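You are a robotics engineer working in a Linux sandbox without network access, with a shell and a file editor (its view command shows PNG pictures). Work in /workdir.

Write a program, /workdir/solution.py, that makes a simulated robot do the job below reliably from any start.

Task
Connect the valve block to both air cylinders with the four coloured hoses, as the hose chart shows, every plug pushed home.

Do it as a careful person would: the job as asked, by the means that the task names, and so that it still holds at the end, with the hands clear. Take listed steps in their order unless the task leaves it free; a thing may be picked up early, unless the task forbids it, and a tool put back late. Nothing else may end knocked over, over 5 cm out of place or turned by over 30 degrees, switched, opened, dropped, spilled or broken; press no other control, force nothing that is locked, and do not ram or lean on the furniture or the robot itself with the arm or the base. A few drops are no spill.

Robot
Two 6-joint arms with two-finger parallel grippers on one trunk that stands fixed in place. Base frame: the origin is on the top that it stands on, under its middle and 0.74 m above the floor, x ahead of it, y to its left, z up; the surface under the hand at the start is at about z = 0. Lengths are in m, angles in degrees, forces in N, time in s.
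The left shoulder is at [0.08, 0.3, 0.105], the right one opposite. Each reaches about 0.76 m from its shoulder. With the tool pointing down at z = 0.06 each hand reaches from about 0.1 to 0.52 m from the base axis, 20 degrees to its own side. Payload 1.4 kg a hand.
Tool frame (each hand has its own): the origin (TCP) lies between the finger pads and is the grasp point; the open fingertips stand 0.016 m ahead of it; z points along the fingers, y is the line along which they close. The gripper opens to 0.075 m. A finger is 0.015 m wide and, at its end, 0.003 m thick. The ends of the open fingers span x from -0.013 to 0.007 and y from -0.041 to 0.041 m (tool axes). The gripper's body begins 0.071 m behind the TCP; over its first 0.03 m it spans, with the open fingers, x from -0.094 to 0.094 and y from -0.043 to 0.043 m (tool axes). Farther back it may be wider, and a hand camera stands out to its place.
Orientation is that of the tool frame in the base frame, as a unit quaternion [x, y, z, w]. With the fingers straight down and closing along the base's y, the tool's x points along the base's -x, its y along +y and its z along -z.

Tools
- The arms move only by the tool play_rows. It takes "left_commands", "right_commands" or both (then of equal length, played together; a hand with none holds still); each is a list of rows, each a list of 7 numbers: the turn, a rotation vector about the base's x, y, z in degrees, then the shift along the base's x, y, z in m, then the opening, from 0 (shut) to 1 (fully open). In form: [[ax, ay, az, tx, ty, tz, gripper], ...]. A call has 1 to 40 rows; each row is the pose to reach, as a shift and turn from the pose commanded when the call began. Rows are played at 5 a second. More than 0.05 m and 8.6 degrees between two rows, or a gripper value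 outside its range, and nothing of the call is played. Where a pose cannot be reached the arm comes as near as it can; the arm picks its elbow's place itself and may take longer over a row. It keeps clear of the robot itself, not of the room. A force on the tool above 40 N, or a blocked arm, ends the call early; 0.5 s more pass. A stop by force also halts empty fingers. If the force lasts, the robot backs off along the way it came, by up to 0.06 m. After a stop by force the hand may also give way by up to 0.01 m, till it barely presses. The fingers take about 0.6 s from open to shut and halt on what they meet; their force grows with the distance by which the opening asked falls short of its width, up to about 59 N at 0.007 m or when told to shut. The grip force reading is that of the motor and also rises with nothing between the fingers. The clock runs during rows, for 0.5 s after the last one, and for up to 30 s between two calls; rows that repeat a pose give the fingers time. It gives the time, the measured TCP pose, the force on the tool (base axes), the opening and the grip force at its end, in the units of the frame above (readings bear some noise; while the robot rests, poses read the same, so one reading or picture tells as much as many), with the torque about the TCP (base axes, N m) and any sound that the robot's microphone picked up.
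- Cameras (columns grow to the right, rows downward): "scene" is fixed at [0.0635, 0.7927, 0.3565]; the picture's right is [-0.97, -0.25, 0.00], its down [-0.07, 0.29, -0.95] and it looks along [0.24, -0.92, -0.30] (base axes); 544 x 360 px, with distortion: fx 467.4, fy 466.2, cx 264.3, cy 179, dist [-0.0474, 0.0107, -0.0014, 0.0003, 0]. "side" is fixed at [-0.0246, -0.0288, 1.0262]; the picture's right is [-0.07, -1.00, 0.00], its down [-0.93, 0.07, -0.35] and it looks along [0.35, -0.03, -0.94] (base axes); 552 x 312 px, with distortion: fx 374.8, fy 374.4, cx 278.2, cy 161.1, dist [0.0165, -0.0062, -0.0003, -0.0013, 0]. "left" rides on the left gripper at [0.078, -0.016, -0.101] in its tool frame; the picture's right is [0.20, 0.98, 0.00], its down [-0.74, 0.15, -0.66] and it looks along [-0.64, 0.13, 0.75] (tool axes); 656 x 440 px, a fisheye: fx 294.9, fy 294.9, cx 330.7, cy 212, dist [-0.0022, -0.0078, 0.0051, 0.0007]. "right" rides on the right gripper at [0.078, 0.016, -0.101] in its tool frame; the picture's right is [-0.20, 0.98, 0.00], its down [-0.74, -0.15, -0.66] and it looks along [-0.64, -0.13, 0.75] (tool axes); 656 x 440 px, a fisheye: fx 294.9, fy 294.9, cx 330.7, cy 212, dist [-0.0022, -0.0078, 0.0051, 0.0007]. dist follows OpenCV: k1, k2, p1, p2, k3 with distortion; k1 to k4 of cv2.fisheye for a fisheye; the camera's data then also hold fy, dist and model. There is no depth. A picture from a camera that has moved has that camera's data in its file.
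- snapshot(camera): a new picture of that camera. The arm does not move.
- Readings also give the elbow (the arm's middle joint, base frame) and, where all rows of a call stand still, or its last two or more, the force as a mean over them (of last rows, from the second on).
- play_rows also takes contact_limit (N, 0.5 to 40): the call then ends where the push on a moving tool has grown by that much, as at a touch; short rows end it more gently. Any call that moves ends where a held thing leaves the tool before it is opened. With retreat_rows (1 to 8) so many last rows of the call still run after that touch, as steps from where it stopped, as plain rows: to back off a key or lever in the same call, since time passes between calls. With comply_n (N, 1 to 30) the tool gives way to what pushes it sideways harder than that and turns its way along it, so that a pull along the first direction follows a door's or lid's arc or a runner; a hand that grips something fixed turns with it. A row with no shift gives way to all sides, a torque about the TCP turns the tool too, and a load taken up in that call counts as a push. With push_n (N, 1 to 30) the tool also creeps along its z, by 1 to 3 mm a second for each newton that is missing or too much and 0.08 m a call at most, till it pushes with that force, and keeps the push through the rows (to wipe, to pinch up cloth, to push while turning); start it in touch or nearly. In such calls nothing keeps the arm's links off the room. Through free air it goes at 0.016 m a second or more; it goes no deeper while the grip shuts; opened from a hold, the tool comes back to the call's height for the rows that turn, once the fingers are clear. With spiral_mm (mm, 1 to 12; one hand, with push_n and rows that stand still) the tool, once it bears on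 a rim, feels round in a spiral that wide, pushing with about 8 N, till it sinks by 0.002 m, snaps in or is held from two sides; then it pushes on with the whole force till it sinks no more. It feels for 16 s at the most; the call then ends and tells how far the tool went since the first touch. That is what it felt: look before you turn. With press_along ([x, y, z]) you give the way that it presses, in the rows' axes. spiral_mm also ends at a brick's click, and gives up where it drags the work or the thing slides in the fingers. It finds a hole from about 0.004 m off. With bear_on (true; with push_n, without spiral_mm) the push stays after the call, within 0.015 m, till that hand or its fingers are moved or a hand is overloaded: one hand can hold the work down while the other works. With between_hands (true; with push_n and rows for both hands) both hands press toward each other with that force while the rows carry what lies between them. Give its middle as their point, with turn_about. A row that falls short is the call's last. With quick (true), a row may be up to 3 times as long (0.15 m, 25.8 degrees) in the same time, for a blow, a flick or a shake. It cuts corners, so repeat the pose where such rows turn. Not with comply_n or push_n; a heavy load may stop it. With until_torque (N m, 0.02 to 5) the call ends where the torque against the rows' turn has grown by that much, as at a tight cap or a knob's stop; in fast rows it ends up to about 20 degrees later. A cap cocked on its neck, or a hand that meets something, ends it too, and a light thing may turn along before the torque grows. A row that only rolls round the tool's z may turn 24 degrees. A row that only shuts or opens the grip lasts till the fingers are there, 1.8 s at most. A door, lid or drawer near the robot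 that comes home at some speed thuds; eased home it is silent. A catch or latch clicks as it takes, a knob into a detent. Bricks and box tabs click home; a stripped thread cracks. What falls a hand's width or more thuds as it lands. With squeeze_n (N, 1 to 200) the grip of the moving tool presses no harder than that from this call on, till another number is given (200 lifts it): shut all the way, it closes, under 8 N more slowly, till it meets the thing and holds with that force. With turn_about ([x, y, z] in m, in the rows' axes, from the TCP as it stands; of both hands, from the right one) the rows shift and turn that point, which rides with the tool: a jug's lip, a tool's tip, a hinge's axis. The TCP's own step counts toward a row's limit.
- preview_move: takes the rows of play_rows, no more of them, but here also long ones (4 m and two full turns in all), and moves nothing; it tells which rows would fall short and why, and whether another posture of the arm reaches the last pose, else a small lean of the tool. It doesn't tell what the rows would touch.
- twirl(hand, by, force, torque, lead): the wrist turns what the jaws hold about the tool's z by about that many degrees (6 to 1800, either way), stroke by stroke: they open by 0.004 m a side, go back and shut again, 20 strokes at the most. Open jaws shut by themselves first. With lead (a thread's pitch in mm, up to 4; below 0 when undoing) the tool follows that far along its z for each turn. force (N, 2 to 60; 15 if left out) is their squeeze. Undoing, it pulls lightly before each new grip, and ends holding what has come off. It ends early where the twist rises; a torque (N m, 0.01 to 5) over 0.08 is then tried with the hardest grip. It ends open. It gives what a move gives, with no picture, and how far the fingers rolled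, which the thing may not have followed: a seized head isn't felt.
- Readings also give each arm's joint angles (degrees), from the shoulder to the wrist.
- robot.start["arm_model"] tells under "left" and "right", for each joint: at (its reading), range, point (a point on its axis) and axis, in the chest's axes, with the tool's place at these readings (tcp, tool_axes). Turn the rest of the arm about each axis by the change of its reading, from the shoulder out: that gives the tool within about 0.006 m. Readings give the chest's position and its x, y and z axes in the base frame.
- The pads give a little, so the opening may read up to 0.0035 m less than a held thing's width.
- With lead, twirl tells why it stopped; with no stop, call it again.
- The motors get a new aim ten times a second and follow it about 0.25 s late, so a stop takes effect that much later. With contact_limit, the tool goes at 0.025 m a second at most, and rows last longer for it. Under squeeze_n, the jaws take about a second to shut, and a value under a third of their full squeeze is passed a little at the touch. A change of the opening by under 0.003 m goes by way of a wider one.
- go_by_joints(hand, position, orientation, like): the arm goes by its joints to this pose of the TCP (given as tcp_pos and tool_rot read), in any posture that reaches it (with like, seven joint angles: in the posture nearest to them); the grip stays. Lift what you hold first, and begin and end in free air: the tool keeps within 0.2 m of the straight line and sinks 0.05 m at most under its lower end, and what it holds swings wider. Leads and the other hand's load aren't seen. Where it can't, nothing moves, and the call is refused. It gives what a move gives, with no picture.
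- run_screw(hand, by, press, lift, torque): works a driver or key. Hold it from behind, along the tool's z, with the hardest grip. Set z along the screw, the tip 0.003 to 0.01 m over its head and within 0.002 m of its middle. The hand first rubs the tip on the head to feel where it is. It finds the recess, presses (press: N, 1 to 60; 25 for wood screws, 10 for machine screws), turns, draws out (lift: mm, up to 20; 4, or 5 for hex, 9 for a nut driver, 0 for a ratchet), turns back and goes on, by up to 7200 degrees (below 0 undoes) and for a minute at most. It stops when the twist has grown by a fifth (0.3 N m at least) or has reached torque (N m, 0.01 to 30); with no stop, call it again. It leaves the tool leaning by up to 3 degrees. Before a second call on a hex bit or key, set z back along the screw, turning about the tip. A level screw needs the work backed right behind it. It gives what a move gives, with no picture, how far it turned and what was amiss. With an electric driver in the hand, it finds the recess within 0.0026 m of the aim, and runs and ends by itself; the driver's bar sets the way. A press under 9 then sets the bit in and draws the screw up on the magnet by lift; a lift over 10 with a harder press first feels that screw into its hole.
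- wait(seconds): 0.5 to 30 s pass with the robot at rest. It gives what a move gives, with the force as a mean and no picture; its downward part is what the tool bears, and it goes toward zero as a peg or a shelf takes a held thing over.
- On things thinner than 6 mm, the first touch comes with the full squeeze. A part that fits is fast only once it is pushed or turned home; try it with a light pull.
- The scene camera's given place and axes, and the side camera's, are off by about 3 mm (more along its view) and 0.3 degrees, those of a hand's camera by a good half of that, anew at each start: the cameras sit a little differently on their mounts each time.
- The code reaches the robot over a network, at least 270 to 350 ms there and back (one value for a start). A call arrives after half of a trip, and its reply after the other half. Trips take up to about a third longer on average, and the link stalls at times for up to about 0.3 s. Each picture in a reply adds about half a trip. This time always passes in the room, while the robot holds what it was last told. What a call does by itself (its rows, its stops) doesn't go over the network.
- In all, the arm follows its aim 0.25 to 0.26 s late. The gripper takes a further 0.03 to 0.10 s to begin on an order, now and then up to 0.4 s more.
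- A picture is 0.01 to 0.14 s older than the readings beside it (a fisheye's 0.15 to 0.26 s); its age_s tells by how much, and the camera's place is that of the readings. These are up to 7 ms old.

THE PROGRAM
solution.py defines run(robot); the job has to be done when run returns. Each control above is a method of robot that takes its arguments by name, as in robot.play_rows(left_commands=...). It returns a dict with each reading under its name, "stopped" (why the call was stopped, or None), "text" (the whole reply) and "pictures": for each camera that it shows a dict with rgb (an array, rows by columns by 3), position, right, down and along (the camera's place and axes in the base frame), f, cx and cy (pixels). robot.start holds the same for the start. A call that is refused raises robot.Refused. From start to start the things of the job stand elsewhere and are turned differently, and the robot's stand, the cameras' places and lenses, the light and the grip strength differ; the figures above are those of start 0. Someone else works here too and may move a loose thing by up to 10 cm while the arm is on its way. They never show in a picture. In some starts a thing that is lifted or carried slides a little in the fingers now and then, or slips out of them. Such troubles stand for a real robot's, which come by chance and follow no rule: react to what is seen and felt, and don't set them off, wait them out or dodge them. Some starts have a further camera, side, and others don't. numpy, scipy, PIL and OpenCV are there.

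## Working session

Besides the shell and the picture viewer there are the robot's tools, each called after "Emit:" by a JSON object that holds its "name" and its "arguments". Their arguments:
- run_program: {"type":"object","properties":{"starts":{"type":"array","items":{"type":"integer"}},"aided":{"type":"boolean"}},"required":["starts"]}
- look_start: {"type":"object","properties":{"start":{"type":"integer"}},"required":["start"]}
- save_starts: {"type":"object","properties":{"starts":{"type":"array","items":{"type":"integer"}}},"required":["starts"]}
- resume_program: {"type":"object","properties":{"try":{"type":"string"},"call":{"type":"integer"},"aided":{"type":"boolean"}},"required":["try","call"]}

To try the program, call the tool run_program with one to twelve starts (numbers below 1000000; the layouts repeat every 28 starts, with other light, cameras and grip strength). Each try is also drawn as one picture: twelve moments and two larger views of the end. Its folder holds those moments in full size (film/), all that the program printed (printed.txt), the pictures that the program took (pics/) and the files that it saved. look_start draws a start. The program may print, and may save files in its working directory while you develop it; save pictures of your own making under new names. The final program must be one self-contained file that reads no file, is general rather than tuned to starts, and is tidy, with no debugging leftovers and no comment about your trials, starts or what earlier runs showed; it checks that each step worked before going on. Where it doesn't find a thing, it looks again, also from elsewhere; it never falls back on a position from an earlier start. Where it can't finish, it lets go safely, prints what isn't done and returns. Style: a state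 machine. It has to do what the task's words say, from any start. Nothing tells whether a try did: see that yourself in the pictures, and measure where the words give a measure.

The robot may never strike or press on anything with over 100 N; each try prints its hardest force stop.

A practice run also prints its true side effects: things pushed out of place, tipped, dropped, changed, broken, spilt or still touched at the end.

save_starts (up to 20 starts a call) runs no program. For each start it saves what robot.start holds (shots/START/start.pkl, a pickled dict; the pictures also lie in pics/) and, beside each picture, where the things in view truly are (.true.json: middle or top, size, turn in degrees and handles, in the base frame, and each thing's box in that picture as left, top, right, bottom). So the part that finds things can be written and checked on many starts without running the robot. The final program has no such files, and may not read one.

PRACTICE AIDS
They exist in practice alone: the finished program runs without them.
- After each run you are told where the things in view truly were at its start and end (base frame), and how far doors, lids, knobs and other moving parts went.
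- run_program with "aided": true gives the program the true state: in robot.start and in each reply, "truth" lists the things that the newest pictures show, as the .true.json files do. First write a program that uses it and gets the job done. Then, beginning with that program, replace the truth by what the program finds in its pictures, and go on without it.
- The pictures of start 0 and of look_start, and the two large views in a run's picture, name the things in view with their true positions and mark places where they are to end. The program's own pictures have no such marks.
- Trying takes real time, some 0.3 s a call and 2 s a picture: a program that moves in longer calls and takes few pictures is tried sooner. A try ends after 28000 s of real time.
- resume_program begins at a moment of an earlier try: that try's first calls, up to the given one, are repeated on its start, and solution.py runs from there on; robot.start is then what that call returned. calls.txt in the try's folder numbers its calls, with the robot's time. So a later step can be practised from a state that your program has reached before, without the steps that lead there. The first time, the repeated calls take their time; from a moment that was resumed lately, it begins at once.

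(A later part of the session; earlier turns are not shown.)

```bash
cd /workdir; ls; ls dev bak src; wc -l src/*.py; cat src/f_plan.py
```

```text
bak
dev
pics
runs
shots
solution.py
src
start0
bak:
solution_031.py
solution_035.py
src_019
src_025
src_027
src_030
src_032
src_035

dev:
__pycache__
arm.py
ba0.pkl
ba0.py
base.py
bench.pkl
bench.py
bench2.py
bench_out.pkl
build.sh
bv.py
c1.py
c2.py
c3.py
cam.py
ck_a0.pkl
ck_a1.pkl
ck_a2.pkl
ck_push0.pkl
col.py
crop.py
cross.pkl
cross.py
cross2.py
cross_c.py
data.py
dbg.txt
det.py
dist.py
dp.pkl
dp.py
dp2.py
e.py
e1.py
e2.py
e3.py
e4.py
e5.py
e6.py
ed.py
f1.py
f2.py
f3.py
final.py
final_solution.py
fing.py
h1.py
h2.py
h3.py
h4.py
hooks.py
hv.py
inh.py
jump.py
jump2.py
k1.py
kin.py
l.sh
lay.py
lg.py
lg.sh
m1.py
mkbench.py
mkset.py
mont.py
moved.py
o2.py
offplan.py
ov.py
p1.py
pl.py
poses.pkl
poses2.pkl
pv.py
r1.py
r2.py
s1.py
s3.py
s4.py
sag.py
set.pkl
sheet.py
show.py
side0.png
side12.png
side24.png
snap.py
snap2.py
sol.py
synth.py
synth2.py
t1.py
t2.py
t3.py
t4.py
t5.py
top.py
trace.py
tri.py
trk.py
v.py
v1.py
v2.py
v3.py
v4.py
wrapper.py
x1.py
x2.py
x3.py
z.png
z1.png
zoom.py

src:
a_geom.py
b_view.py
c_plate.py
d_plug.py
e_arm.py
f_plan.py
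g_job.py
  156 src/a_geom.py
  170 src/b_view.py
  134 src/c_plate.py
  342 src/d_plug.py
  259 src/e_arm.py
  370 src/f_plan.py
  521 src/g_job.py
 1952 total


# ---------------------------------------------------------------- planning

class Survey:
    """What is known of the table: the loose plugs, where hoses lie and where something tall stands."""

    GRID = Table.GRID
    TALL_Z = 0.055
    HOSE_HEIGHTS = np.arange(0.0025, 0.048, 0.003)

    def __init__(self, calibration):
        self.calibration = calibration
        self.plugs, self.tables = [], []
        self.sharpness = np.zeros(self.GRID.shape[:2], np.float32)
        self.hoses = {colour: np.full_like(self.sharpness, 0.1) for colour in COLOURS}
        self.tall, self.tall_seen = np.ones_like(self.sharpness), np.zeros_like(self.sharpness)
        self.crossings = Counter()

    def value(self, grid_map, points):
        return sample(grid_map, ((points[..., :2] - self.GRID[0, 0, :2]) / Table.STEP)[..., ::-1])

    def age(self, moved_colour):
        """After a hose has been handled, newer pictures overrule all that is known."""
        self.plugs = [plug for plug in self.plugs if plug.colour != moved_colour]
        self.tables = []
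        self.sharpness *= 0.01
        for plug in self.plugs:
            plug.sharpness *= 0.01
        for lower in COLOURS:
            self.crossings[moved_colour, lower] *= 0.4

    def forget(self, plug):
        self.plugs = [other for other in self.plugs if other is not plug]

    def add(self, table):
        low, high = self.GRID * [1, 1, 0] + Z * 0.004, self.GRID * [1, 1, 0] + Z * self.TALL_Z
        sharpness = table.sharpness(low)
        better = sharpness > self.sharpness
        self.sharpness[better] = sharpness[better]
        for colour in COLOURS:
            self.hoses[colour][better] = table.amount(colour, low[better])[0]
        amount, seen = table.amount("yellow", high)
        bulky = cv2.morphologyEx(cv2.morphologyEx(np.uint8(amount > 0.3), cv2.MORPH_CLOSE, disc(1)),
                                 cv2.MORPH_OPEN, disc(5))
        self.tall[cv2.erode(np.uint8(seen), disc(6)) > bulky] = 0
        self.tall_seen[bulky > 0] = 1
        self.tables = self.tables[-11:] + [table]
        self.crossings.update(table.crossings())
        self.add_plugs(table)

    def add_plugs(self, table):
        outline = np.array([[x, y, 0] for x in (-0.025, 0, 0.022) for y in (-0.012, 0.012)])
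        self.plugs = [plug for plug in self.plugs
                      if table.sharpness(plug.pose.apply(outline)).min() < plug.sharpness + 0.02]
        earlier = list(self.plugs)
        for plug in table.plugs:
            plug.sharpness = float(table.sharpness(plug.pose.apply(outline)).mean())
            same = min((other for other in earlier if other.colour == plug.colour), key=plug.distance, default=None)
            if same is None or same.distance(plug) > 0.02:
                self.plugs.append(plug)
                continue
            earlier.remove(same)
            if same.sharpness * same.score < plug.sharpness * plug.score:
                self.plugs[self.plugs.index(same)] = plug

    def lies_on(self, upper, lower):
        return self.crossings[upper, lower] > self.crossings[lower, upper] + 0.3

    def near_tall(self, points, cells):
        return self.value(cv2.dilate(self.tall * self.tall_seen, disc(cells)), points) > 0.5

    def in_work_area(self, plug):
        """Whether a find is in front of the plate, and no part of the robot's feet or of a fixture nearby."""
        from_feet = np.linalg.norm(self.calibration.plate().apply(plug.place)[:2] - FEET, axis=1).min()
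        return abs(plug.place[1]) < 0.42 and from_feet > 0.09 and not self.near_tall(plug.place, 3)

    def best_plugs(self, colour, count):
        """The surest loose plugs of a colour, from left to right."""
        plugs = [plug for plug in self.plugs if plug.colour == colour and self.in_work_area(plug)]
        return sorted(sorted(plugs, key=lambda plug: -plug.score)[:count], key=lambda plug: -plug.place[1])

    def trace_hoses(self):
        """Maps the hoses by the points in space at which the views agree on a colour, and gives their heights."""
        points = np.float32(self.GRID * [1, 1, 0] + Z * self.HOSE_HEIGHTS[:, None, None, None])
        amounts, weights, views = np.zeros((len(COLOURS), *points.shape[:-1]), np.float32), 1e-6, 0
        for table in self.tables:
            weight, pixels = table.sharpness(points), table.view.project(points)
            weights, views = weights + weight, views + (weight > 0)
            amounts += [weight * np.minimum(sample(table.plain[colour], pixels) / 0.6, 1) for colour in COLOURS]
        agreement = amounts / weights * (views > 2)
        self.hoses = dict(zip(COLOURS, np.clip(3 * agreement.max(1) - 1.5, 0, 1)))
        return dict(zip(COLOURS, np.float32(self.HOSE_HEIGHTS[agreement.argmax(1)])))

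    def hose_bits(self, colour):
        """Straight bits of a hose, each given as a plug that would lie in its place."""
        heights, yaws = self.trace_hoses()[colour], np.arange(-90, 90, 10) * DEG
        places = self.GRID[self.hoses[colour] > 0.8]
        patch = np.array([[[x, y, 0] for x in np.linspace(-16, 16, 9)] for y in (0, -2, 2, -8, 8)]) / 1000
        patches = places[:, None, None, None] + np.array([patch @ turn(Z * yaw).T for yaw in yaws])
        scores, bits = self.value(self.hoses[colour], patches).mean(-1) @ [0.6, 0.2, 0.2, -0.5, -0.5], []
        for k in np.argsort(-scores.max(1)):
            best = scores[k].argmax()
            height = max(np.median(self.value(heights, patches[k, best, 0])) + 0.003, SLEEVE_RADIUS)
            bit = Plug(colour, plug_pose(places[k], yaws[best]).at_height(height), scores[k, best])
            if bit.score > 0.5 and all(bit.distance(other) > 0.012 for other in bits) and self.in_work_area(bit):
                bits.append(bit)
        return bits

    def clutter(self, colour, points):
        """How much of other hoses lies at these points, along the last but one axis."""
        return self.value(np.max([self.hoses[other] for other in COLOURS if other != colour], 0), points).mean(-1)


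def solid(corners):
    """Points all over a convex part."""
    return np.array([a + (b - a) * share for a, b in combinations(corners, 2) for share in np.linspace(0, 1, 6)])


def way_lengths(places):
    """How far each of some places along a hose is from the first one."""
    tree = minimum_spanning_tree(np.linalg.norm(np.array(places) - np.array(places)[:, None], axis=-1))
    return shortest_path(tree, directed=False, indices=0)


def over(tool):
    """The pose from which the hand comes down to this one."""
    return tool.shifted(0.012 * tool.R[:, 0]).at_height(0.09)


@dataclass(frozen=True)
class Grasp:
    """How a plug is taken: the tool's lean, how far behind the sleeve's middle, and which way round.

    A tug takes a bit of hose, away from its plugs.
    """
    lean: float
    back: float = 0.006
    reverse: bool = False
    tug: bool = False

    @property
    def on_hose(self):
        return self.tug or self.back > 2 * SLEEVE_HALF

    def tool(self, plug_pose):
        R = tool_turn(yaw_of(plug_pose) + np.pi * self.reverse, self.lean * DEG)
        place = plug_pose.apply(-X * self.back)
        return Pose(R, place - Z * (SLEEVE_RADIUS + (FINGER @ R[2]).min()))


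@dataclass
class Errand:
    """An arm takes a plug to a port, or, with no port, lays it down at a spot."""
    arm: Arm
    plug: Plug
    grasp: Grasp
    port: str = None
    spot: Pose = None
    tries: int = 0


class Planner:
    """Chooses the next errand. Hoses keep their U shape: the plugs of one never pass each other."""

    HANDS = {opening: np.vstack([solid(FINGER + Y * opening / 2) * [1, sign, 1] for sign in (-1, 1)]
                                + [solid(BODY), solid(CAMERA)]) for opening in (GRASP_OPENING, WIDE_OPENING)}
    FOOTPRINT = np.array([[x, y, 0] for x in np.linspace(-0.012, 0.012, 7) for y in np.linspace(-0.016, 0.016, 9)])
    PLUGGING_GRASPS = {Grasp(22): 0.0, Grasp(17): 0.1, Grasp(27): 0.1, Grasp(22, 0.01): 0.25, Grasp(32): 0.3}
    SHIFTING_GRASPS = {**PLUGGING_GRASPS, Grasp(6): 0.3, Grasp(10, -0.008): 0.4, Grasp(-15, -0.008): 1.5,
                       Grasp(10, 0.042): 0.8, Grasp(20, 0.055): 0.9,
                       Grasp(8, 0.0, True): 0.8, Grasp(8, 0.045, True): 1.2}
    TUGGING_GRASPS = {Grasp(10, 0.0, tug=True): 0.0, Grasp(25, 0.0, tug=True): 0.2}
    SPOTS = np.array([[x, y, SLEEVE_RADIUS] for x in np.arange(-25, -10) / 100 for y in np.arange(-30, 31) / 100])
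    NARROWEST, WIDEST = 0.045, 0.29
    MOST_CLEARINGS, MOST_TUGS = 4, 6

    def __init__(self, job):
        self.job, self.survey = job, job.survey
        self.failures, self.used_spots = [], []
        self.clearings, self.tugs = Counter(), Counter()
        self.current = None

    def collides(self, tool, taken, margin=0.0015, opening=GRASP_OPENING):
        """Whether the open hand would come down on the plate, the chart, a plugged-in plug or anything tall."""
        points, plate = tool.apply(self.HANDS[opening]), self.job.plate
        fronts = [[-0.045 if port in taken else 0.0, y - 0.008, 0.0] for port, y in PORT_Y.items()]
        backs = [[FACE_X, y + 0.008, PORT_Z + 0.008] for y in PORT_Y.values()]
        low, high = np.vstack([plate.low, fronts, [0.09, -1, 0]]), np.vstack([plate.high, backs, [1, 1, 1]])
        if ((points[:, None] > low - margin) & (points[:, None] < high + margin)).all(2).any():
            return True
        low_points = points[(points[:, 2] < 0.078) & (points[:, 0] < 0)]
        return bool(self.survey.near_tall(low_points, 3 + int(1500 * margin)).any())

    def can_go(self, arm, tool, taken, spare=1):
        return not self.collides(tool, taken, 0.002 * spare) and arm.reaches(tool, over(tool), spare=spare)

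    def grasp_cost(self, plug, grasp):
        """What speaks against a grasp: other hoses and plugs under the fingers, and earlier failures."""
        footprint = plug.pose.apply(self.FOOTPRINT - X * grasp.back)
        clutter = float(self.survey.clutter(plug.colour, footprint))
        for other in self.job.loose_plugs(plug.colour):
            if other is not plug:
                clutter += (np.abs(other.pose.local(footprint)[:, :2]) < [0.022, SLEEVE_RADIUS]).all(1).mean()
        failed = [0.3 + 0.9 * (abs(errand.grasp.back - grasp.back) < 0.01) + 0.4 * (errand.grasp == grasp)
                  for errand in self.failures
                  if errand.plug.colour == plug.colour and errand.plug.distance(plug) < 0.025]
        return 4 * clutter + 2 * (plug.covered and not grasp.on_hose) + sum(failed)

    def takings(self, plug, grasps):
        """The arms and grasps that can take a plug, with their costs, the best first."""
        found = []
        for grasp in grasps:
            cost = grasps[grasp] + self.grasp_cost(plug, grasp)
            for arm in self.job.arms.values():
                if self.can_go(arm, grasp.tool(plug.pose), self.job.plugged):
                    stretch = np.linalg.norm(arm.joints(grasp.tool(plug.pose), arm.chain.home) - arm.chain.home)
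                    found.append((cost + 0.1 * stretch + 0.05 * (arm is not self.job.arm), arm, grasp))
        return sorted(found, key=lambda taking: taking[0])

    def untidiness(self, places, port, partner):
        """The cost of bringing a plug to these places while its partner stays where it is."""
        if partner is None:
            return np.zeros(places.shape[:-1])
        place, partner_port = partner
        aside = (places - place)[..., 1] * np.sign(PORT_Y[port] - PORT_Y[partner_port])
        apart = np.linalg.norm((places - place)[..., :2], axis=-1)
        return 40 * (np.maximum(self.NARROWEST - aside, 0) + np.maximum(apart - self.WIDEST, 0))

    def in_loop(self, places, port, colour):
        """Whether a plug bound for this port would be trapped at these places by a hose that gets plugged in.

        If the port is inside the loop, only the part of the loop that hangs in the air is a hindrance.
        """
        ys = [PORT_Y[each] for each in self.job.chart[colour]]
        middle, half = np.mean(ys), np.ptp(ys) / 2
        depth = 0.11 if abs(PORT_Y[port] - middle) < half else 0.25 - 0.85 * half
        return np.hypot(places[..., 0] / depth, (places[..., 1] - middle) / (half + 0.04)) < 1

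    def in_the_way(self, colour, other_colour):
        """The jobs of another hose whose plugs would be hard to take once this hose is plugged in."""
        def blocked(plug):
            tool, taken = Grasp(22).tool(plug.pose), self.job.free_ports(colour)
            return plug.place[0] > -0.1 and self.collides(tool, taken) and not self.collides(tool, [])

        if self.clearings[other_colour] >= self.MOST_CLEARINGS:
            return []
        return [(plug, port, partner) for plug, port, partner in self.jobs(other_colour)
                if self.in_loop(plug.place, port, colour) or blocked(plug)]

    def hindrance(self, colour, later_colour):
        """The cost of doing a hose before another one that is in its way, is passed over or lies on it."""
        passed = [(plug.place[1] - other.place[1]) * (PORT_Y[port] - other.place[1]) < 0
                  for plug, port, _ in self.jobs(colour) for other in self.job.loose_plugs(later_colour)]
        return len(self.in_the_way(colour, later_colour)) + 0.3 * sum(passed) \
            + 3 * self.survey.lies_on(later_colour, colour)

    def orders(self):
        """For each loose hose, the best order of hoses that begins with it, with its cost; the best first."""
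        colours = list(filter(self.job.free_ports, COLOURS))
        hindrances = {pair: self.hindrance(*pair) for pair in permutations(colours, 2)}
        best = [min((sum(hindrances[pair] for pair in combinations(order, 2)), order)
                    for order in permutations(colours) if order[0] == colour) for colour in colours]
        return sorted((cost + 4 * len(self.job.free_ports(order[0])) + (order[0] != self.current), order)
                      for cost, order in best)

    def plugging(self, plug, port):
        for cost, arm, grasp in self.takings(plug, self.PLUGGING_GRASPS):
            if self.can_go(arm, grasp.tool(in_port(port, HOME_DEPTH)), self.job.plugged):
                return cost, Errand(arm, plug, grasp, port)
        return np.inf, None

    def spots(self, plug, cost):
        """Places for a plug, the best first, with these costs and those of lying among other things."""
        cost = cost + 6 * self.survey.clutter(plug.colour, self.SPOTS[:, None] + self.FOOTPRINT * [2.5, 1.4, 1])
        cost += 2 * (np.linalg.norm(self.SPOTS - plug.place, axis=1) < 0.04)
        for colour, place in self.used_spots:
            cost += 0.7 * (colour == plug.colour) * (np.linalg.norm(self.SPOTS - place, axis=1) < 0.04)
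        for other in self.job.loose_plugs():
            if other is not plug:
                cost += 40 * np.maximum(0.05 - np.linalg.norm(self.SPOTS - other.place, axis=1), 0)
        return [(cost[k], self.SPOTS[k]) for k in np.argsort(cost)[:240:3]]

    def plug_spots(self, plug, port, partner=None, earlier=()):
        """Places near to a plug's port or, if other hoses are to be done earlier, just out of their way."""
        to_go = np.abs(self.SPOTS[:, 1] - PORT_Y[port])
        cost = self.untidiness(self.SPOTS, port, partner) + 2 * np.abs(self.SPOTS[:, 0] + 0.14)
        cost += 5 * np.linalg.norm(self.SPOTS - plug.place, axis=1) + to_go if earlier else 8 * to_go
        for colour in earlier:
            cost += (3 if colour == earlier[0] else 1) * self.in_loop(self.SPOTS + X * 0.02, port, colour)
        if partner and not earlier:
            cost += np.minimum(self.untidiness(port_mouth(partner[1]) - X * TIP_END, partner[1], (self.SPOTS, port)),
                               min(self.untidiness(in_port(port, 0).p, port, partner), 1.0))
        return self.spots(plug, cost)

    def laying(self, arm, plug, grasp, spots):
        """The best of these spots at which this arm can lay the plug down, with its cost."""
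        for yaw in np.radians([0, 40, -40, 80, -80]) + plug.yaw * grasp.tug:
            for cost, place in spots:
                if self.can_go(arm, grasp.tool(plug_pose(place, yaw)), self.job.plugged):
                    return cost + abs(yaw), plug_pose(place, yaw)
        return np.inf, None

    def shifting(self, plug, port, partner, earlier=()):
        spots, best, arms = self.plug_spots(plug, port, partner, earlier), (np.inf, None), []
        for cost, arm, grasp in self.takings(plug, self.SHIFTING_GRASPS):
            if arm not in arms:
                spot_cost, spot = self.laying(arm, plug, grasp, spots)
                best = min(best, (cost + spot_cost, Errand(arm, plug, grasp, spot=spot)), key=lambda o: o[0])
                arms += [arm] if spot else []
        return best

    def jobs(self, colour):
        """For each loose plug of a colour: its port, and the place and port of its partner."""
        plugs, ports = self.job.loose_plugs(colour), self.job.free_ports(colour)
        if len(plugs) == 2:
            plugs = plugs[::-1] if plugs[0].crosses(plugs[1]) else plugs
            return [(plugs[k], ports[k], (plugs[1 - k].place, ports[1 - k])) for k in range(2)]
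        return [(plug, min(ports, key=lambda port: abs(PORT_Y[port] - plug.place[1])), None) for plug in plugs]

    def options(self, order):
        """The errands that bring the first of these hoses on or clear its way, with their costs; None for a tug."""
        options = [self.shifting(*job, order[:k])
                   for k in range(1, len(order)) for job in self.in_the_way(order[0], order[k])]
        hindered = 3.5 * bool(options)
        for plug, port, partner in self.jobs(order[0]):
            cost, errand = self.plugging(plug, port)
            untidiness = float(self.untidiness(in_port(port, 0).p, port, partner))
            options.append((cost + untidiness + hindered, errand))
            if cost + untidiness > 1:
                shift_cost, shift = self.shifting(plug, port, partner)
                to_go = abs(plug.place[1] - PORT_Y[port])
                if shift and (cost > 1 or abs(shift.spot.p[1] - PORT_Y[port]) < to_go - 0.04):
                    options.append((shift_cost + 3.2 - 8 * to_go + hindered, shift))
        if all(cost > 5 + hindered for cost, _ in options) and self.tugs[order[0]] < self.MOST_TUGS:
            options.append((4 + 2 * self.tugs[order[0]], None))
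        return options

    def tugging(self):
        """The way out for a plug that is hidden, caught or out of reach: its hose is drawn into the open."""
        colour = self.current
        self.tugs[colour] += 1
        bits, port = self.survey.hose_bits(colour), self.job.free_ports(colour)[0]
        ends = [port_mouth(each) for each in self.job.chart[colour] if each in self.job.plugged]
        lengths = way_lengths(ends + [bit.place for bit in bits])[1:] if ends else np.zeros(len(bits))
        choices = [(3 * cost - 10 * length, length, bit, arm, grasp)
                   for bit, length in zip(bits, lengths) for cost, arm, grasp in self.takings(bit, self.TUGGING_GRASPS)]
        for _, length, bit, arm, grasp in sorted(choices, key=lambda choice: choice[0])[:5]:
            cost = 3 * np.abs(self.SPOTS[:, 1] - PORT_Y[port]) + 15 * np.abs(self.SPOTS[:, 0] + 0.23)
            for end in ends:
                cost += 60 * np.maximum(np.linalg.norm(self.SPOTS - end, axis=1) - length, 0)
            spot = self.laying(arm, bit, grasp, self.spots(bit, cost))[1]
            if spot:
                return Errand(arm, bit, grasp, spot=spot)
        return None

    def choose(self):
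        """The cheapest errand, counting what it costs to do its hose before the others.

        Where there is none, the current hose is the one to be tugged at, or None if nothing is left to try.
        """
        best_cost, best, orders, self.current = np.inf, None, self.orders(), None
        for order_cost, order in orders:
            if order_cost + 1.5 < best_cost:
                for cost, errand in self.options(order):
                    if order_cost + cost < best_cost:
                        best_cost, best, self.current = order_cost + cost, errand, order[0]
        if best and best.plug.colour != self.current:
            self.clearings[best.plug.colour] += 1
        return best
```

```bash
cd /workdir; cat src/g_job.py
```

```text
# ---------------------------------------------------------------- the job

class State(Enum):
    FIND_PLATE = auto()
    READ_CHART = auto()
    PLAN = auto()
    TRACE_HOSE = auto()
    HOVER = auto()
    GRASP = auto()
    LIFT = auto()
    LAY_DOWN = auto()
    ALIGN = auto()
    ENTER = auto()
    PUSH_HOME = auto()
    BACK_OUT = auto()
    LET_GO = auto()
    CHECK_PORT = auto()
    GRASP_AT_PORT = auto()
    INSPECT = auto()
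    FINISH = auto()


class Lost(Exception):
    """The plug has left the fingers, or the arm was held back."""


class Job:
    # Poses of the left hand in the base frame, mirrored for the right: place, yaw and lean.
    PARK = ((0.22, 0.36, 0.19), 0, 18)
    PLATE_LOOKS = (((0.22, 0.12, 0.17), -10, 14), ((0.2, 0.2, 0.18), -35, 18), ((0.2, 0.05, 0.18), -20, 18))
    TABLE_LOOKS = (((0.2, 0.24, 0.17), -10, 7), ((0.22, 0.07, 0.17), -25, 8))
    CLOSE_LOOKS = (((0.3, 0.3, 0.14), -30, 5), ((0.28, 0.0, 0.13), -35, 12), ((0.17, 0.12, 0.15), 10, -5))
    # Poses that face the chart: x, y and yaw.
    CHART_LOOKS = ((-0.05, 0, 0), (-0.07, -0.06, 15), (-0.07, 0.06, -15), (-0.06, -0.12, 30), (-0.12, 0, 0))
    # Poses over a port, from the steepest view down: x, z and lean.
    PORT_LOOKS = ((0.005, 0.11, 3), (-0.005, 0.11, 10), (-0.012, 0.105, 18), (-0.02, 0.09, 24), (-0.03, 0.085, 30))
    # Where the tip is slid to on the port's face, slide by slide: y and z in mm from the middle of the bore.
    AIMS = ((0, -0.4), (0, -0.4), (0, -0.4), (0, 1), (0, -1.8), (1.3, 0), (-1.3, 0), (0, 2.3), (0, -3))
    # By how much a plug may look short of home, after each further push that it has had.
    SHORTFALLS = (0.0003, 0.0003, 0.0007, 0.0012)
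    CARRY_Z, CLEAR_Z, TUG_Z = 0.075, 0.11, 0.16
    MOST_ERRANDS, MOST_ROUNDS, MOST_TRIES = 50, 90, 3

    def __init__(self, robot):
        self.robot = robot
        self.plate = Plate()
        self.calibration = Calibration()
        self.arms = {side: Arm(robot, side, self.calibration) for side in SIDES}
        self.arm = self.arms["right"]
        self.survey = Survey(self.calibration)
        self.planner = Planner(self)
        self.plate_found = False
        self.chart = {}
        self.plugged = {}
        self.home = set()
        self.regrasps = []
        self.unchecked = set(PORT_Y)
        self.errand = None
        self.errands, self.rounds = 0, 0
        self.held = None

    def run(self):
        """Each state is the method of that name, which does its step, checks it and names the next state."""
        state = State.FIND_PLATE
        while state is not State.FINISH:
            try:
                state = getattr(self, state.name.lower())()
            except (Lost, OutOfReach):
                self.planner.failures += [self.errand] if self.errand else []
                state = State.LET_GO
        self.finish()

    # What is known.

    def free_ports(self, colour):
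        return sorted((port for port in self.chart[colour] if port not in self.plugged), key=lambda p: -PORT_Y[p])

    def loose_plugs(self, colour=None):
        return [plug for each in ([colour] if colour else self.chart)
                for plug in self.survey.best_plugs(each, len(self.free_ports(each)))]

    def all_plugs_known(self):
        return sum(plug.score > 0.5 for plug in self.loose_plugs()) + len(self.plugged) == len(PORT_Y)

    def both_arms(self):
        """The arm at work, then the parked one."""
        return sorted(self.arms.values(), key=lambda arm: arm is not self.arm)

    def note(self, *things):
        pass

    # Looking.

    def anchor(self, view, learn=True):
        """Works out the camera's pose from the plate in the picture, else from the arm's readings."""
        camera, _, covariance = self.calibration.predict(self.arm)
        loaded = np.diag([1 * DEG] * 3 + [0.003] * 3) ** 2 * (not learn)
        fit = self.plate.locate(view, camera, covariance + loaded, self.plugged)
        view.anchored = fit.share > 0.6 and fit.count > 35
        view.camera = fit.camera if view.anchored else camera
        view.fit, view.prediction = fit, (camera, _, covariance)
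        if view.anchored and learn:
            self.calibration.correct(self.arm, fit)
        return view

    def look(self, learn=True):
        return self.anchor(self.arm.snapshot(), learn)

    def look_at_table(self):
        table = Table(self.look(), self.plugged)
        self.survey.add(table)
        return table

    def look_over_table(self, poses):
        for pose in poses:
            self.to_base_pose(*pose)
            self.look_at_table()

    def look_all_over(self, enough):
        """Looks over the table with both hands, from one group of places after another, until that is enough."""
        first, other = self.both_arms()
        for arm, poses in ((first, self.TABLE_LOOKS), (other, self.TABLE_LOOKS),
                           (other, self.CLOSE_LOOKS), (first, self.CLOSE_LOOKS)):
            if not enough():
                self.use(arm)
                self.look_over_table(poses)

    def look_for_plate(self, pose):
        """Seeks the plate all over one picture, and tells whether it is there."""
        self.to_base_pose(*pose, FULL_OPENING)
        view, read_camera = self.arm.snapshot(), self.arm.read_tool @ self.arm.mount
        fit = self.plate.search(view, read_camera)
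        if fit.share < 0.78 or fit.count < 100:
            return False
        if not self.plate_found:
            self.calibration.place_plate(read_camera @ fit.camera.inverse())
            self.plate_found = True
        camera, _, covariance = self.calibration.predict(self.arm)
        fit = self.plate.refine(view, fit.camera, camera, np.linalg.inv(covariance), ())
        if fit.count:
            self.calibration.correct(self.arm, fit)
            view.camera = fit.camera
            self.survey.add(Table(view, self.plugged))
        return fit.count > 0

    def look_at_plug(self):
        """Looks at the plate and the held plug, which may have slid in the fingers."""
        view = self.look()
        share, pose = PlugModel(self.errand.plug.colour, view, self.held).fit((0.1, 8, 0.3), (0.002, 0.0002, 0.002))
        step = pose.step_from(self.held)
        self.note("held", share, step)
        slid = np.linalg.norm(step[:3]) > 2 * DEG or np.linalg.norm(np.cross(step[3:], unit(pose.p))) > 0.0005
        if share > 0.45 and slid:
            self.held = pose
        return share > 0.45

    def look_at_tip(self):
        """Where the held plug's tip is, from the mouth of its port, while the arm bends under a push."""
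        return (self.look(learn=False).camera @ self.held).apply(X * TIP_END) - port_mouth(self.errand.port)

    def squareness(self, arm, tool, port):
        """The angle at which the camera sees a port's axis, up to the one that shows a plug's depth well."""
        return min(np.arccos(unit(port_mouth(port) - (tool @ arm.mount).p)[0]), 50 * DEG)

    def port_looks(self, arm, port):
        """Poses that look at a port, from above it or, at the end of the arm's reach, from aside; the best first."""
        ys = [y for y in PORT_Y[port] + np.array([0, -0.06, 0.06, -0.12, 0.12]) if abs(y) < PORT_Y["A"] + 0.01]
        tools = (Pose(tool_turn(0, lean * DEG), [x, y, z]) for y in ys for x, z, lean in self.PORT_LOOKS)
        return sorted(filter(arm.reaches, tools), key=lambda tool: -self.squareness(arm, tool, port))[:5]

    def port_grasps(self, arm, plug):
        return [grasp for grasp in self.planner.PLUGGING_GRASPS
                if self.planner.can_go(arm, grasp.tool(plug.pose), (), spare=0)]

    def look_at_port(self, port, colour):
        """How deep a plug of this colour sits in a port, or None if none is seen there."""
        for tool in self.port_looks(self.arm, port):
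            self.arm.swing_to(tool, GRASP_OPENING)
            table = self.look_at_table()
            depth = table.depth_in_port(colour, port)
            self.note("port", port, table.stats[0], depth)
            if table.view.anchored and depth is not None:
                return depth
        return None

    # Moving.

    def to_base_pose(self, place, yaw, lean, opening=GRASP_OPENING):
        sign = 1 if self.arm.side == "left" else -1
        goal = Pose(tool_turn(sign * yaw * DEG, lean * DEG), np.multiply(place, [1, sign, 1]))
        self.arm.swing(self.arm.chain.solve(goal, self.arm.chain.home), opening)

    def use(self, arm):
        if arm is not self.arm:
            self.to_base_pose(*self.PARK)
            self.arm = arm

    def tool_for(self, plug_pose):
        """The tool's pose that puts the held plug at this pose."""
        return plug_pose @ (self.arm.mount @ self.held).inverse()

    def held_tip(self):
        """The held plug's tip in the tool's frame."""
        return (self.arm.mount @ self.held).apply(X * TIP_END)

    def carry(self, *tools, speed=0.1, **options):
        """Moves the held plug, and checks that it is still held and that nothing holds it back."""
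        self.arm.move(*tools, speed=speed, **options)
        self.check_grip()
        if np.linalg.norm(self.arm.tool.p - tools[-1].p) > 0.015:
            self.note("held back", self.arm.tool.p - tools[-1].p)
            raise Lost

    def ferry(self, goal):
        """Carries the held plug across in short stages, so that a caught hose is noticed early."""
        start = self.arm.tool.at_height(max(goal.p[2], self.CARRY_Z))
        step = goal.step_from(start)
        count = int(np.linalg.norm(step[3:]) / 0.09) + 1
        self.arm.route([start, goal], 0.1)
        for k in range(count):
            self.carry(*[start] * (k == 0), start.moved(step * (k + 1) / count))

    def push(self, tool, forces, **options):
        """Pushes the held plug along its way into the port with these forces, one a row."""
        self.arm.press([tool] * len(forces), self.held_tip(), np.outer(forces, X), **options)
        self.check_grip()

    def slide(self, shift):
        """Slides the tip over the port's face by this much and a little more, with a light push."""
        start, way, shares = self.arm.tool, unit(shift), np.linspace(0.1, 1, 10)
        self.arm.press([start.shifted((shift + 0.0015 * way) * share) for share in shares], self.held_tip(),
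                       [6 * X + min(2.0, 6.5 * share) * way for share in shares])

    def rock(self, tool, force):
        """Rocks the held plug a little about its tip while pushing, which frees a cocked one."""
        tip = tool.apply(self.held_tip())
        turns = [turn(2 * DEG * axis) for axis in (Z, -Z, Y, -Y, 0 * X) for _ in range(3)]
        tools = [Pose(R @ tool.R, tip + R @ (tool.p - tip)) for R in turns]
        self.arm.press(tools, self.held_tip(), [force * X] * len(tools))

    def check_grip(self):
        if self.arm.stopped or (self.arm.opening < 0.011 and not self.errand.grasp.on_hose):
            self.note("slipped", self.arm.opening)
            raise Lost

    def shut_on(self, plug):
        """Shuts the fingers on a plug and checks that they hold it."""
        arm, grasp = self.arm, self.errand.grasp
        self.survey.age(plug.colour)
        self.unchecked = set(PORT_Y)
        arm.snapped = False
        arm.grip(0.0)
        self.note("grip", arm.opening)
        if not (EMPTY_OPENING < arm.opening < 0.004 if grasp.on_hose else 0.012 < arm.opening < 0.0152):
            raise Lost
        view, across = self.look(), arm.tool.R[:, 1]
        centre = plug.place - (plug.place - arm.tool.p) @ across * across + Z * 0.001
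        yaw = np.arctan2(-across[0], across[1]) + np.pi * grasp.reverse
        self.held = view.camera.inverse() @ plug_pose(centre, yaw)
        if self.errand.port:
            model = PlugModel(plug.colour, view, self.held)
            share, self.held = model.fit((0.1, 3, 1), (0.004, 0.001, 0.0007))
            free_share, free_pose = model.fit((0.1, 6, 1), (0.01, 0.0005, 0.01), np.linspace(-0.015, 0.015, 7))
            if free_share > share + 0.1:
                self.note("free fit", share, free_share, free_pose.step_from(self.held))
                share, self.held = free_share, free_pose
            colour = float(Table(view, ()).sleeve_colour(plug.colour, self.held))
            self.note("colour", colour)
            self.note("first fit", share, (arm.mount @ self.held).p, float(np.degrees((view.camera @ self.held).R[2, 0])) / 1000)
            if colour < 0.4:
                raise Lost

    # The states.

    def find_plate(self):
        """Has each arm find the plate, from several places if need be, and look over its side of the table."""
        for arm in self.arms.values():
            self.use(arm)
            if any(self.look_for_plate(pose) for pose in self.PLATE_LOOKS):
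                self.look_over_table(self.TABLE_LOOKS)
        return State.READ_CHART if self.plate_found else State.FINISH

    def read_chart(self):
        for x, y, yaw in self.CHART_LOOKS:
            tool = Pose(tool_turn(yaw * DEG, 57 * DEG), [x, y, 0.2])
            arm = next((arm for arm in self.both_arms() if arm.reaches(tool)), None)
            if arm:
                self.use(arm)
                arm.swing_to(tool, FULL_OPENING)
                self.chart = read_hose_chart(self.look())
                self.note("chart", self.chart)
            if self.chart:
                return State.PLAN
        return State.FINISH

    def plan(self):
        """Looks over the table, from more places while plugs are missing, and picks the next errand."""
        self.errand = None
        self.rounds += 1
        if self.rounds > self.MOST_ROUNDS:
            return State.FINISH
        if not self.chart:
            return State.FIND_PLATE
        if len(self.plugged) == len(PORT_Y) or self.errands == self.MOST_ERRANDS:
            return State.INSPECT
        self.errands += 1
        self.look_all_over(self.all_plugs_known)
        self.errand = self.planner.choose()
        return State.HOVER if self.errand else State.TRACE_HOSE if self.planner.current else State.INSPECT

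    def trace_hose(self):
        """Finds a bit to tug at on a hose whose plug can't be taken, with views from all around."""
        if self.all_plugs_known():
            self.look_all_over(lambda: False)
        self.errand = self.planner.tugging()
        return State.HOVER if self.errand else State.PLAN

    def hover(self):
        """Looks at the plug from two places just above it: it may have been moved, or rest on other hoses."""
        errand, seen = self.errand, []
        self.use(errand.arm)
        above = over(errand.grasp.tool(errand.plug.pose))
        aside = 0.045 * above.R[:, 1] * np.sign(above.R[:, 1] @ (self.arm.tool.p - above.p) + 1e-9)
        for tool in filter(self.arm.reaches, (above.shifted(aside), above, above.shifted(-aside))):
            self.arm.swing_to(tool, WIDE_OPENING)
            seen += errand.plug.found_among(self.look_at_table().plugs)
            if len(seen) == 2 and not errand.grasp.tug:
                break
        if errand.grasp.tug:
            seen = errand.plug.found_among(self.survey.hose_bits(errand.plug.colour))
        if not seen:
            self.note("hover", None)
            self.survey.forget(errand.plug)
            raise Lost
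        plug = seen[1].raised(seen[0]) if len(seen) == 2 else seen[0]
        self.note("hover", (plug.place, plug.yaw / DEG, plug.score), len(seen), seen[0].place - seen[-1].place)
        if plug.covered > errand.plug.covered:
            errand.plug.covered = True
            self.note("changed", plug.covered)
            raise Lost
        if not self.planner.can_go(self.arm, errand.grasp.tool(plug.pose), self.plugged, spare=0):
            raise OutOfReach
        errand.plug = plug
        return State.GRASP

    def grasp(self):
        """Comes down shut and opens right over the plug, so that no other hose gets between the fingers."""
        arm, grasp, plug = self.arm, self.errand.grasp, self.errand.plug
        tool = grasp.tool(plug.pose)
        above = tool.shifted(Z * 0.021)
        arm.move(over(tool), opening=0.0)
        arm.move(above)
        arm.grip(GRASP_OPENING)
        self.look()
        arm.settle(above, np.array([0.002, 0.002, 0.004]), 2)
        arm.move(tool.shifted(-Z * 0.0015), speed=0.04, free=False)
        self.note("down", arm.tool.p - tool.p)
        if arm.tool.p[2] - tool.p[2] > 0.0065:
            raise Lost
        self.shut_on(plug)
        return State.LIFT

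    def lift(self):
        """Draws the plug back from under whatever lies over its tip, and lifts it."""
        plug, tool = self.errand.plug, self.arm.tool
        back = -0.02 * plug.pose.R[:, 0]
        back[0] -= max(0.03 * self.errand.grasp.tug, plug.pose.apply(X * TIP_END)[0] + back[0] + 0.012)
        if not self.arm.reaches(tool.shifted(back)):
            back *= 0
        self.carry(tool.shifted(back + Z * 0.005), tool.shifted(back).at_height(self.CARRY_Z), free=False)
        return State.ALIGN if self.errand.port else State.LAY_DOWN

    def lay_down(self):
        errand = self.errand
        if errand.spot is None:
            spots = self.planner.plug_spots(errand.plug, errand.port)
            errand.spot = self.planner.laying(self.arm, errand.plug, errand.grasp, spots)[1]
            if errand.spot is None:
                raise OutOfReach
            self.carry(self.arm.tool.shifted(-X * 0.015), speed=0.05, free=False)
        self.planner.used_spots.append((errand.plug.colour, errand.spot.p))
        tool = errand.grasp.tool(errand.spot)
        high = tool.shifted(X * 0.07).at_height(self.TUG_Z)
        if errand.grasp.tug and self.arm.reaches(self.arm.tool.at_height(self.TUG_Z), high):
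            self.ferry(high)
            self.carry(tool.at_height(self.CARRY_Z))
        else:
            self.ferry(tool.at_height(self.CARRY_Z))
        self.arm.move(tool.shifted(Z * 0.001), speed=0.06, free=False)
        return State.LET_GO

    def align(self):
        port = self.errand.port
        self.ferry(self.tool_for(in_port(port, -0.02).shifted(Z * 0.028)))
        seen = self.look_at_plug()
        home = self.tool_for(in_port(port, HOME_DEPTH))
        if not seen or not self.planner.can_go(self.arm, home, self.plugged, spare=0):
            self.note("bad hold", seen)
            return State.LAY_DOWN
        self.carry(self.tool_for(in_port(port, -0.016)), self.tool_for(in_port(port, -0.01)), speed=0.06)
        self.look_at_plug()
        return State.ENTER

    def enter(self):
        """Feels for the bore with a light push; where the tip meets the rim, it is slid toward the middle."""
        arm = self.arm
        near = self.tool_for(in_port(self.errand.port, -0.004).shifted(-Z * 0.0003))
        self.carry(near, speed=0.02)
        arm.settle(near, np.array([0.002, 0.0007, 0.0007]))
        arm.move(near.shifted(X * 0.005), speed=0.015, free=False, rest=0)
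        self.push(near.shifted(X * 0.006), [1.5, 3, 4.5, 6, 7, 7])
        for aim in self.AIMS:
            tip = self.look_at_tip()
            self.note("tip", tip)
            if np.linalg.norm(tip[1:]) > 0.008 or tip[0] < -0.005:
                break
            if tip[0] > 0.005:
                return State.PUSH_HOME
            self.slide(np.r_[0, np.divide(aim, 1000) - tip[1:]])
            self.push(arm.tool.shifted(X * 0.002), [6, 8, 8])
        return State.BACK_OUT

    def push_home(self):
        """Pushes harder and harder until the plug snaps in, and tries it with a light pull."""
        arm, port, tip = self.arm, self.errand.port, self.held_tip()
        shift = np.clip(arm.tool.apply(tip) - port_mouth(port), -0.002, 0.002) * [0, 1, 1]
        home = self.tool_for(in_port(port, HOME_DEPTH).shifted(shift))
        self.push(home, [8, 10, 12, 14, 14, 14])
        self.note("push", 14, arm.tool.apply(tip)[0], arm.snapped)
        if not arm.snapped and (self.errand.tries or arm.tool.apply(tip)[0] < HOME_DEPTH):
            self.rock(home, 14)
            self.note("rock", arm.tool.apply(tip)[0], arm.snapped)
        for force in (18, 22):
            if not arm.snapped and arm.tool.apply(tip)[0] > HOME_DEPTH - 0.002:
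                self.push(home, [force - 2, force, force])
                self.note("push", force, arm.tool.apply(tip)[0], arm.snapped)
        self.push(home, [14, 10, 6, 2, -2, -5, -7, -7])
        self.note("pull", arm.tool.apply(tip)[0])
        if not arm.snapped and arm.tool.apply(tip)[0] < 0.004:
            return State.BACK_OUT
        self.push(home, [-3, 3, 8, 12, 12, 6, 2, 0])
        return State.LET_GO

    def back_out(self):
        """Takes the tip off the port for a fresh start; after a few of those the plug is taken anew."""
        self.errand.tries += 1
        self.push(self.arm.tool, [4, 1, 0], rest=0)
        self.carry(self.tool_for(in_port(self.errand.port, -0.012)), speed=0.03, free=False)
        return State.ENTER if self.look_at_plug() and self.errand.tries < self.MOST_TRIES else State.LAY_DOWN

    def let_go(self):
        """Opens the fingers, at the port or else low over the table, and takes the hand up."""
        arm, errand = self.arm, self.errand
        at_port = errand and errand.port and self.held and np.linalg.norm(
            arm.tool.apply(self.held_tip()) - port_mouth(errand.port) - X * HOME_DEPTH) < 0.016
        if arm.aim == 0 and arm.opening > EMPTY_OPENING and arm.tool.p[2] > 0.03 and not at_port:
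            back = arm.tool.shifted(-X * max(0.0, arm.tool.p[0] + 0.07))
            with suppress(OutOfReach):
                arm.move(back, back.at_height(0.024), speed=0.06, free=False)
        if arm.aim < GRASP_OPENING:
            tight = at_port or self.planner.collides(arm.tool, self.plugged, opening=WIDE_OPENING)
            arm.grip(GRASP_OPENING if tight else WIDE_OPENING)
        self.held = None
        arm.rise(self.CLEAR_Z)
        return State.CHECK_PORT if at_port else State.PLAN

    def check_port(self):
        """Looks at the port from above: its plug is home, needs another push or isn't there."""
        errand = self.errand
        self.unchecked.discard(errand.port)
        self.home.discard(errand.port)
        self.plugged[errand.port] = errand.plug.colour
        depth = self.look_at_port(errand.port, errand.plug.colour)
        if depth is None:
            del self.plugged[errand.port]
            return State.PLAN
        pushes = self.regrasps.count(errand.port)
        if depth > HOME_DEPTH - self.SHORTFALLS[pushes]:
            self.home.add(errand.port)
            return State.PLAN
        errand.plug = Plug(errand.plug.colour, in_port(errand.port, depth))
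        grasps = self.port_grasps(self.arm, errand.plug)
        if pushes + 1 == len(self.SHORTFALLS) or not grasps:
            return State.PLAN
        self.regrasps.append(errand.port)
        errand.grasp = grasps[pushes % len(grasps)]
        return State.GRASP_AT_PORT

    def grasp_at_port(self):
        arm, errand = self.arm, self.errand
        tool = errand.grasp.tool(errand.plug.pose)
        arm.move(over(tool), tool.shifted(Z * 0.02))
        self.look()
        arm.settle(tool.shifted(Z * 0.02), np.array([0.002, 0.001, 0.004]), 2)
        arm.move(tool, speed=0.04)
        self.shut_on(errand.plug)
        return State.PUSH_HOME

    def inspect(self):
        """When there is nothing more to do, has every port looked at once more."""
        if not self.unchecked:
            return State.FINISH
        port = min(self.unchecked, key=lambda p: abs(PORT_Y[p] - self.arm.tool.p[1]))
        colour = next(colour for colour, ports in self.chart.items() if port in ports)
        plug = Plug(colour, in_port(port, HOME_DEPTH))
        self.use(max(self.both_arms(), key=lambda arm: len(self.port_grasps(arm, plug))))
        self.errand = Errand(self.arm, plug, Grasp(22), port)
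        return State.CHECK_PORT

    def finish(self):
        with suppress(OutOfReach):
            self.to_base_pose(*self.PARK)
        for colour, ports in self.chart.items():
            for port in sorted(set(ports) - self.home):
                print(f"Not done: the {colour} hose is not home in port {port}.")


def run(robot):
    Job(robot).run()
```

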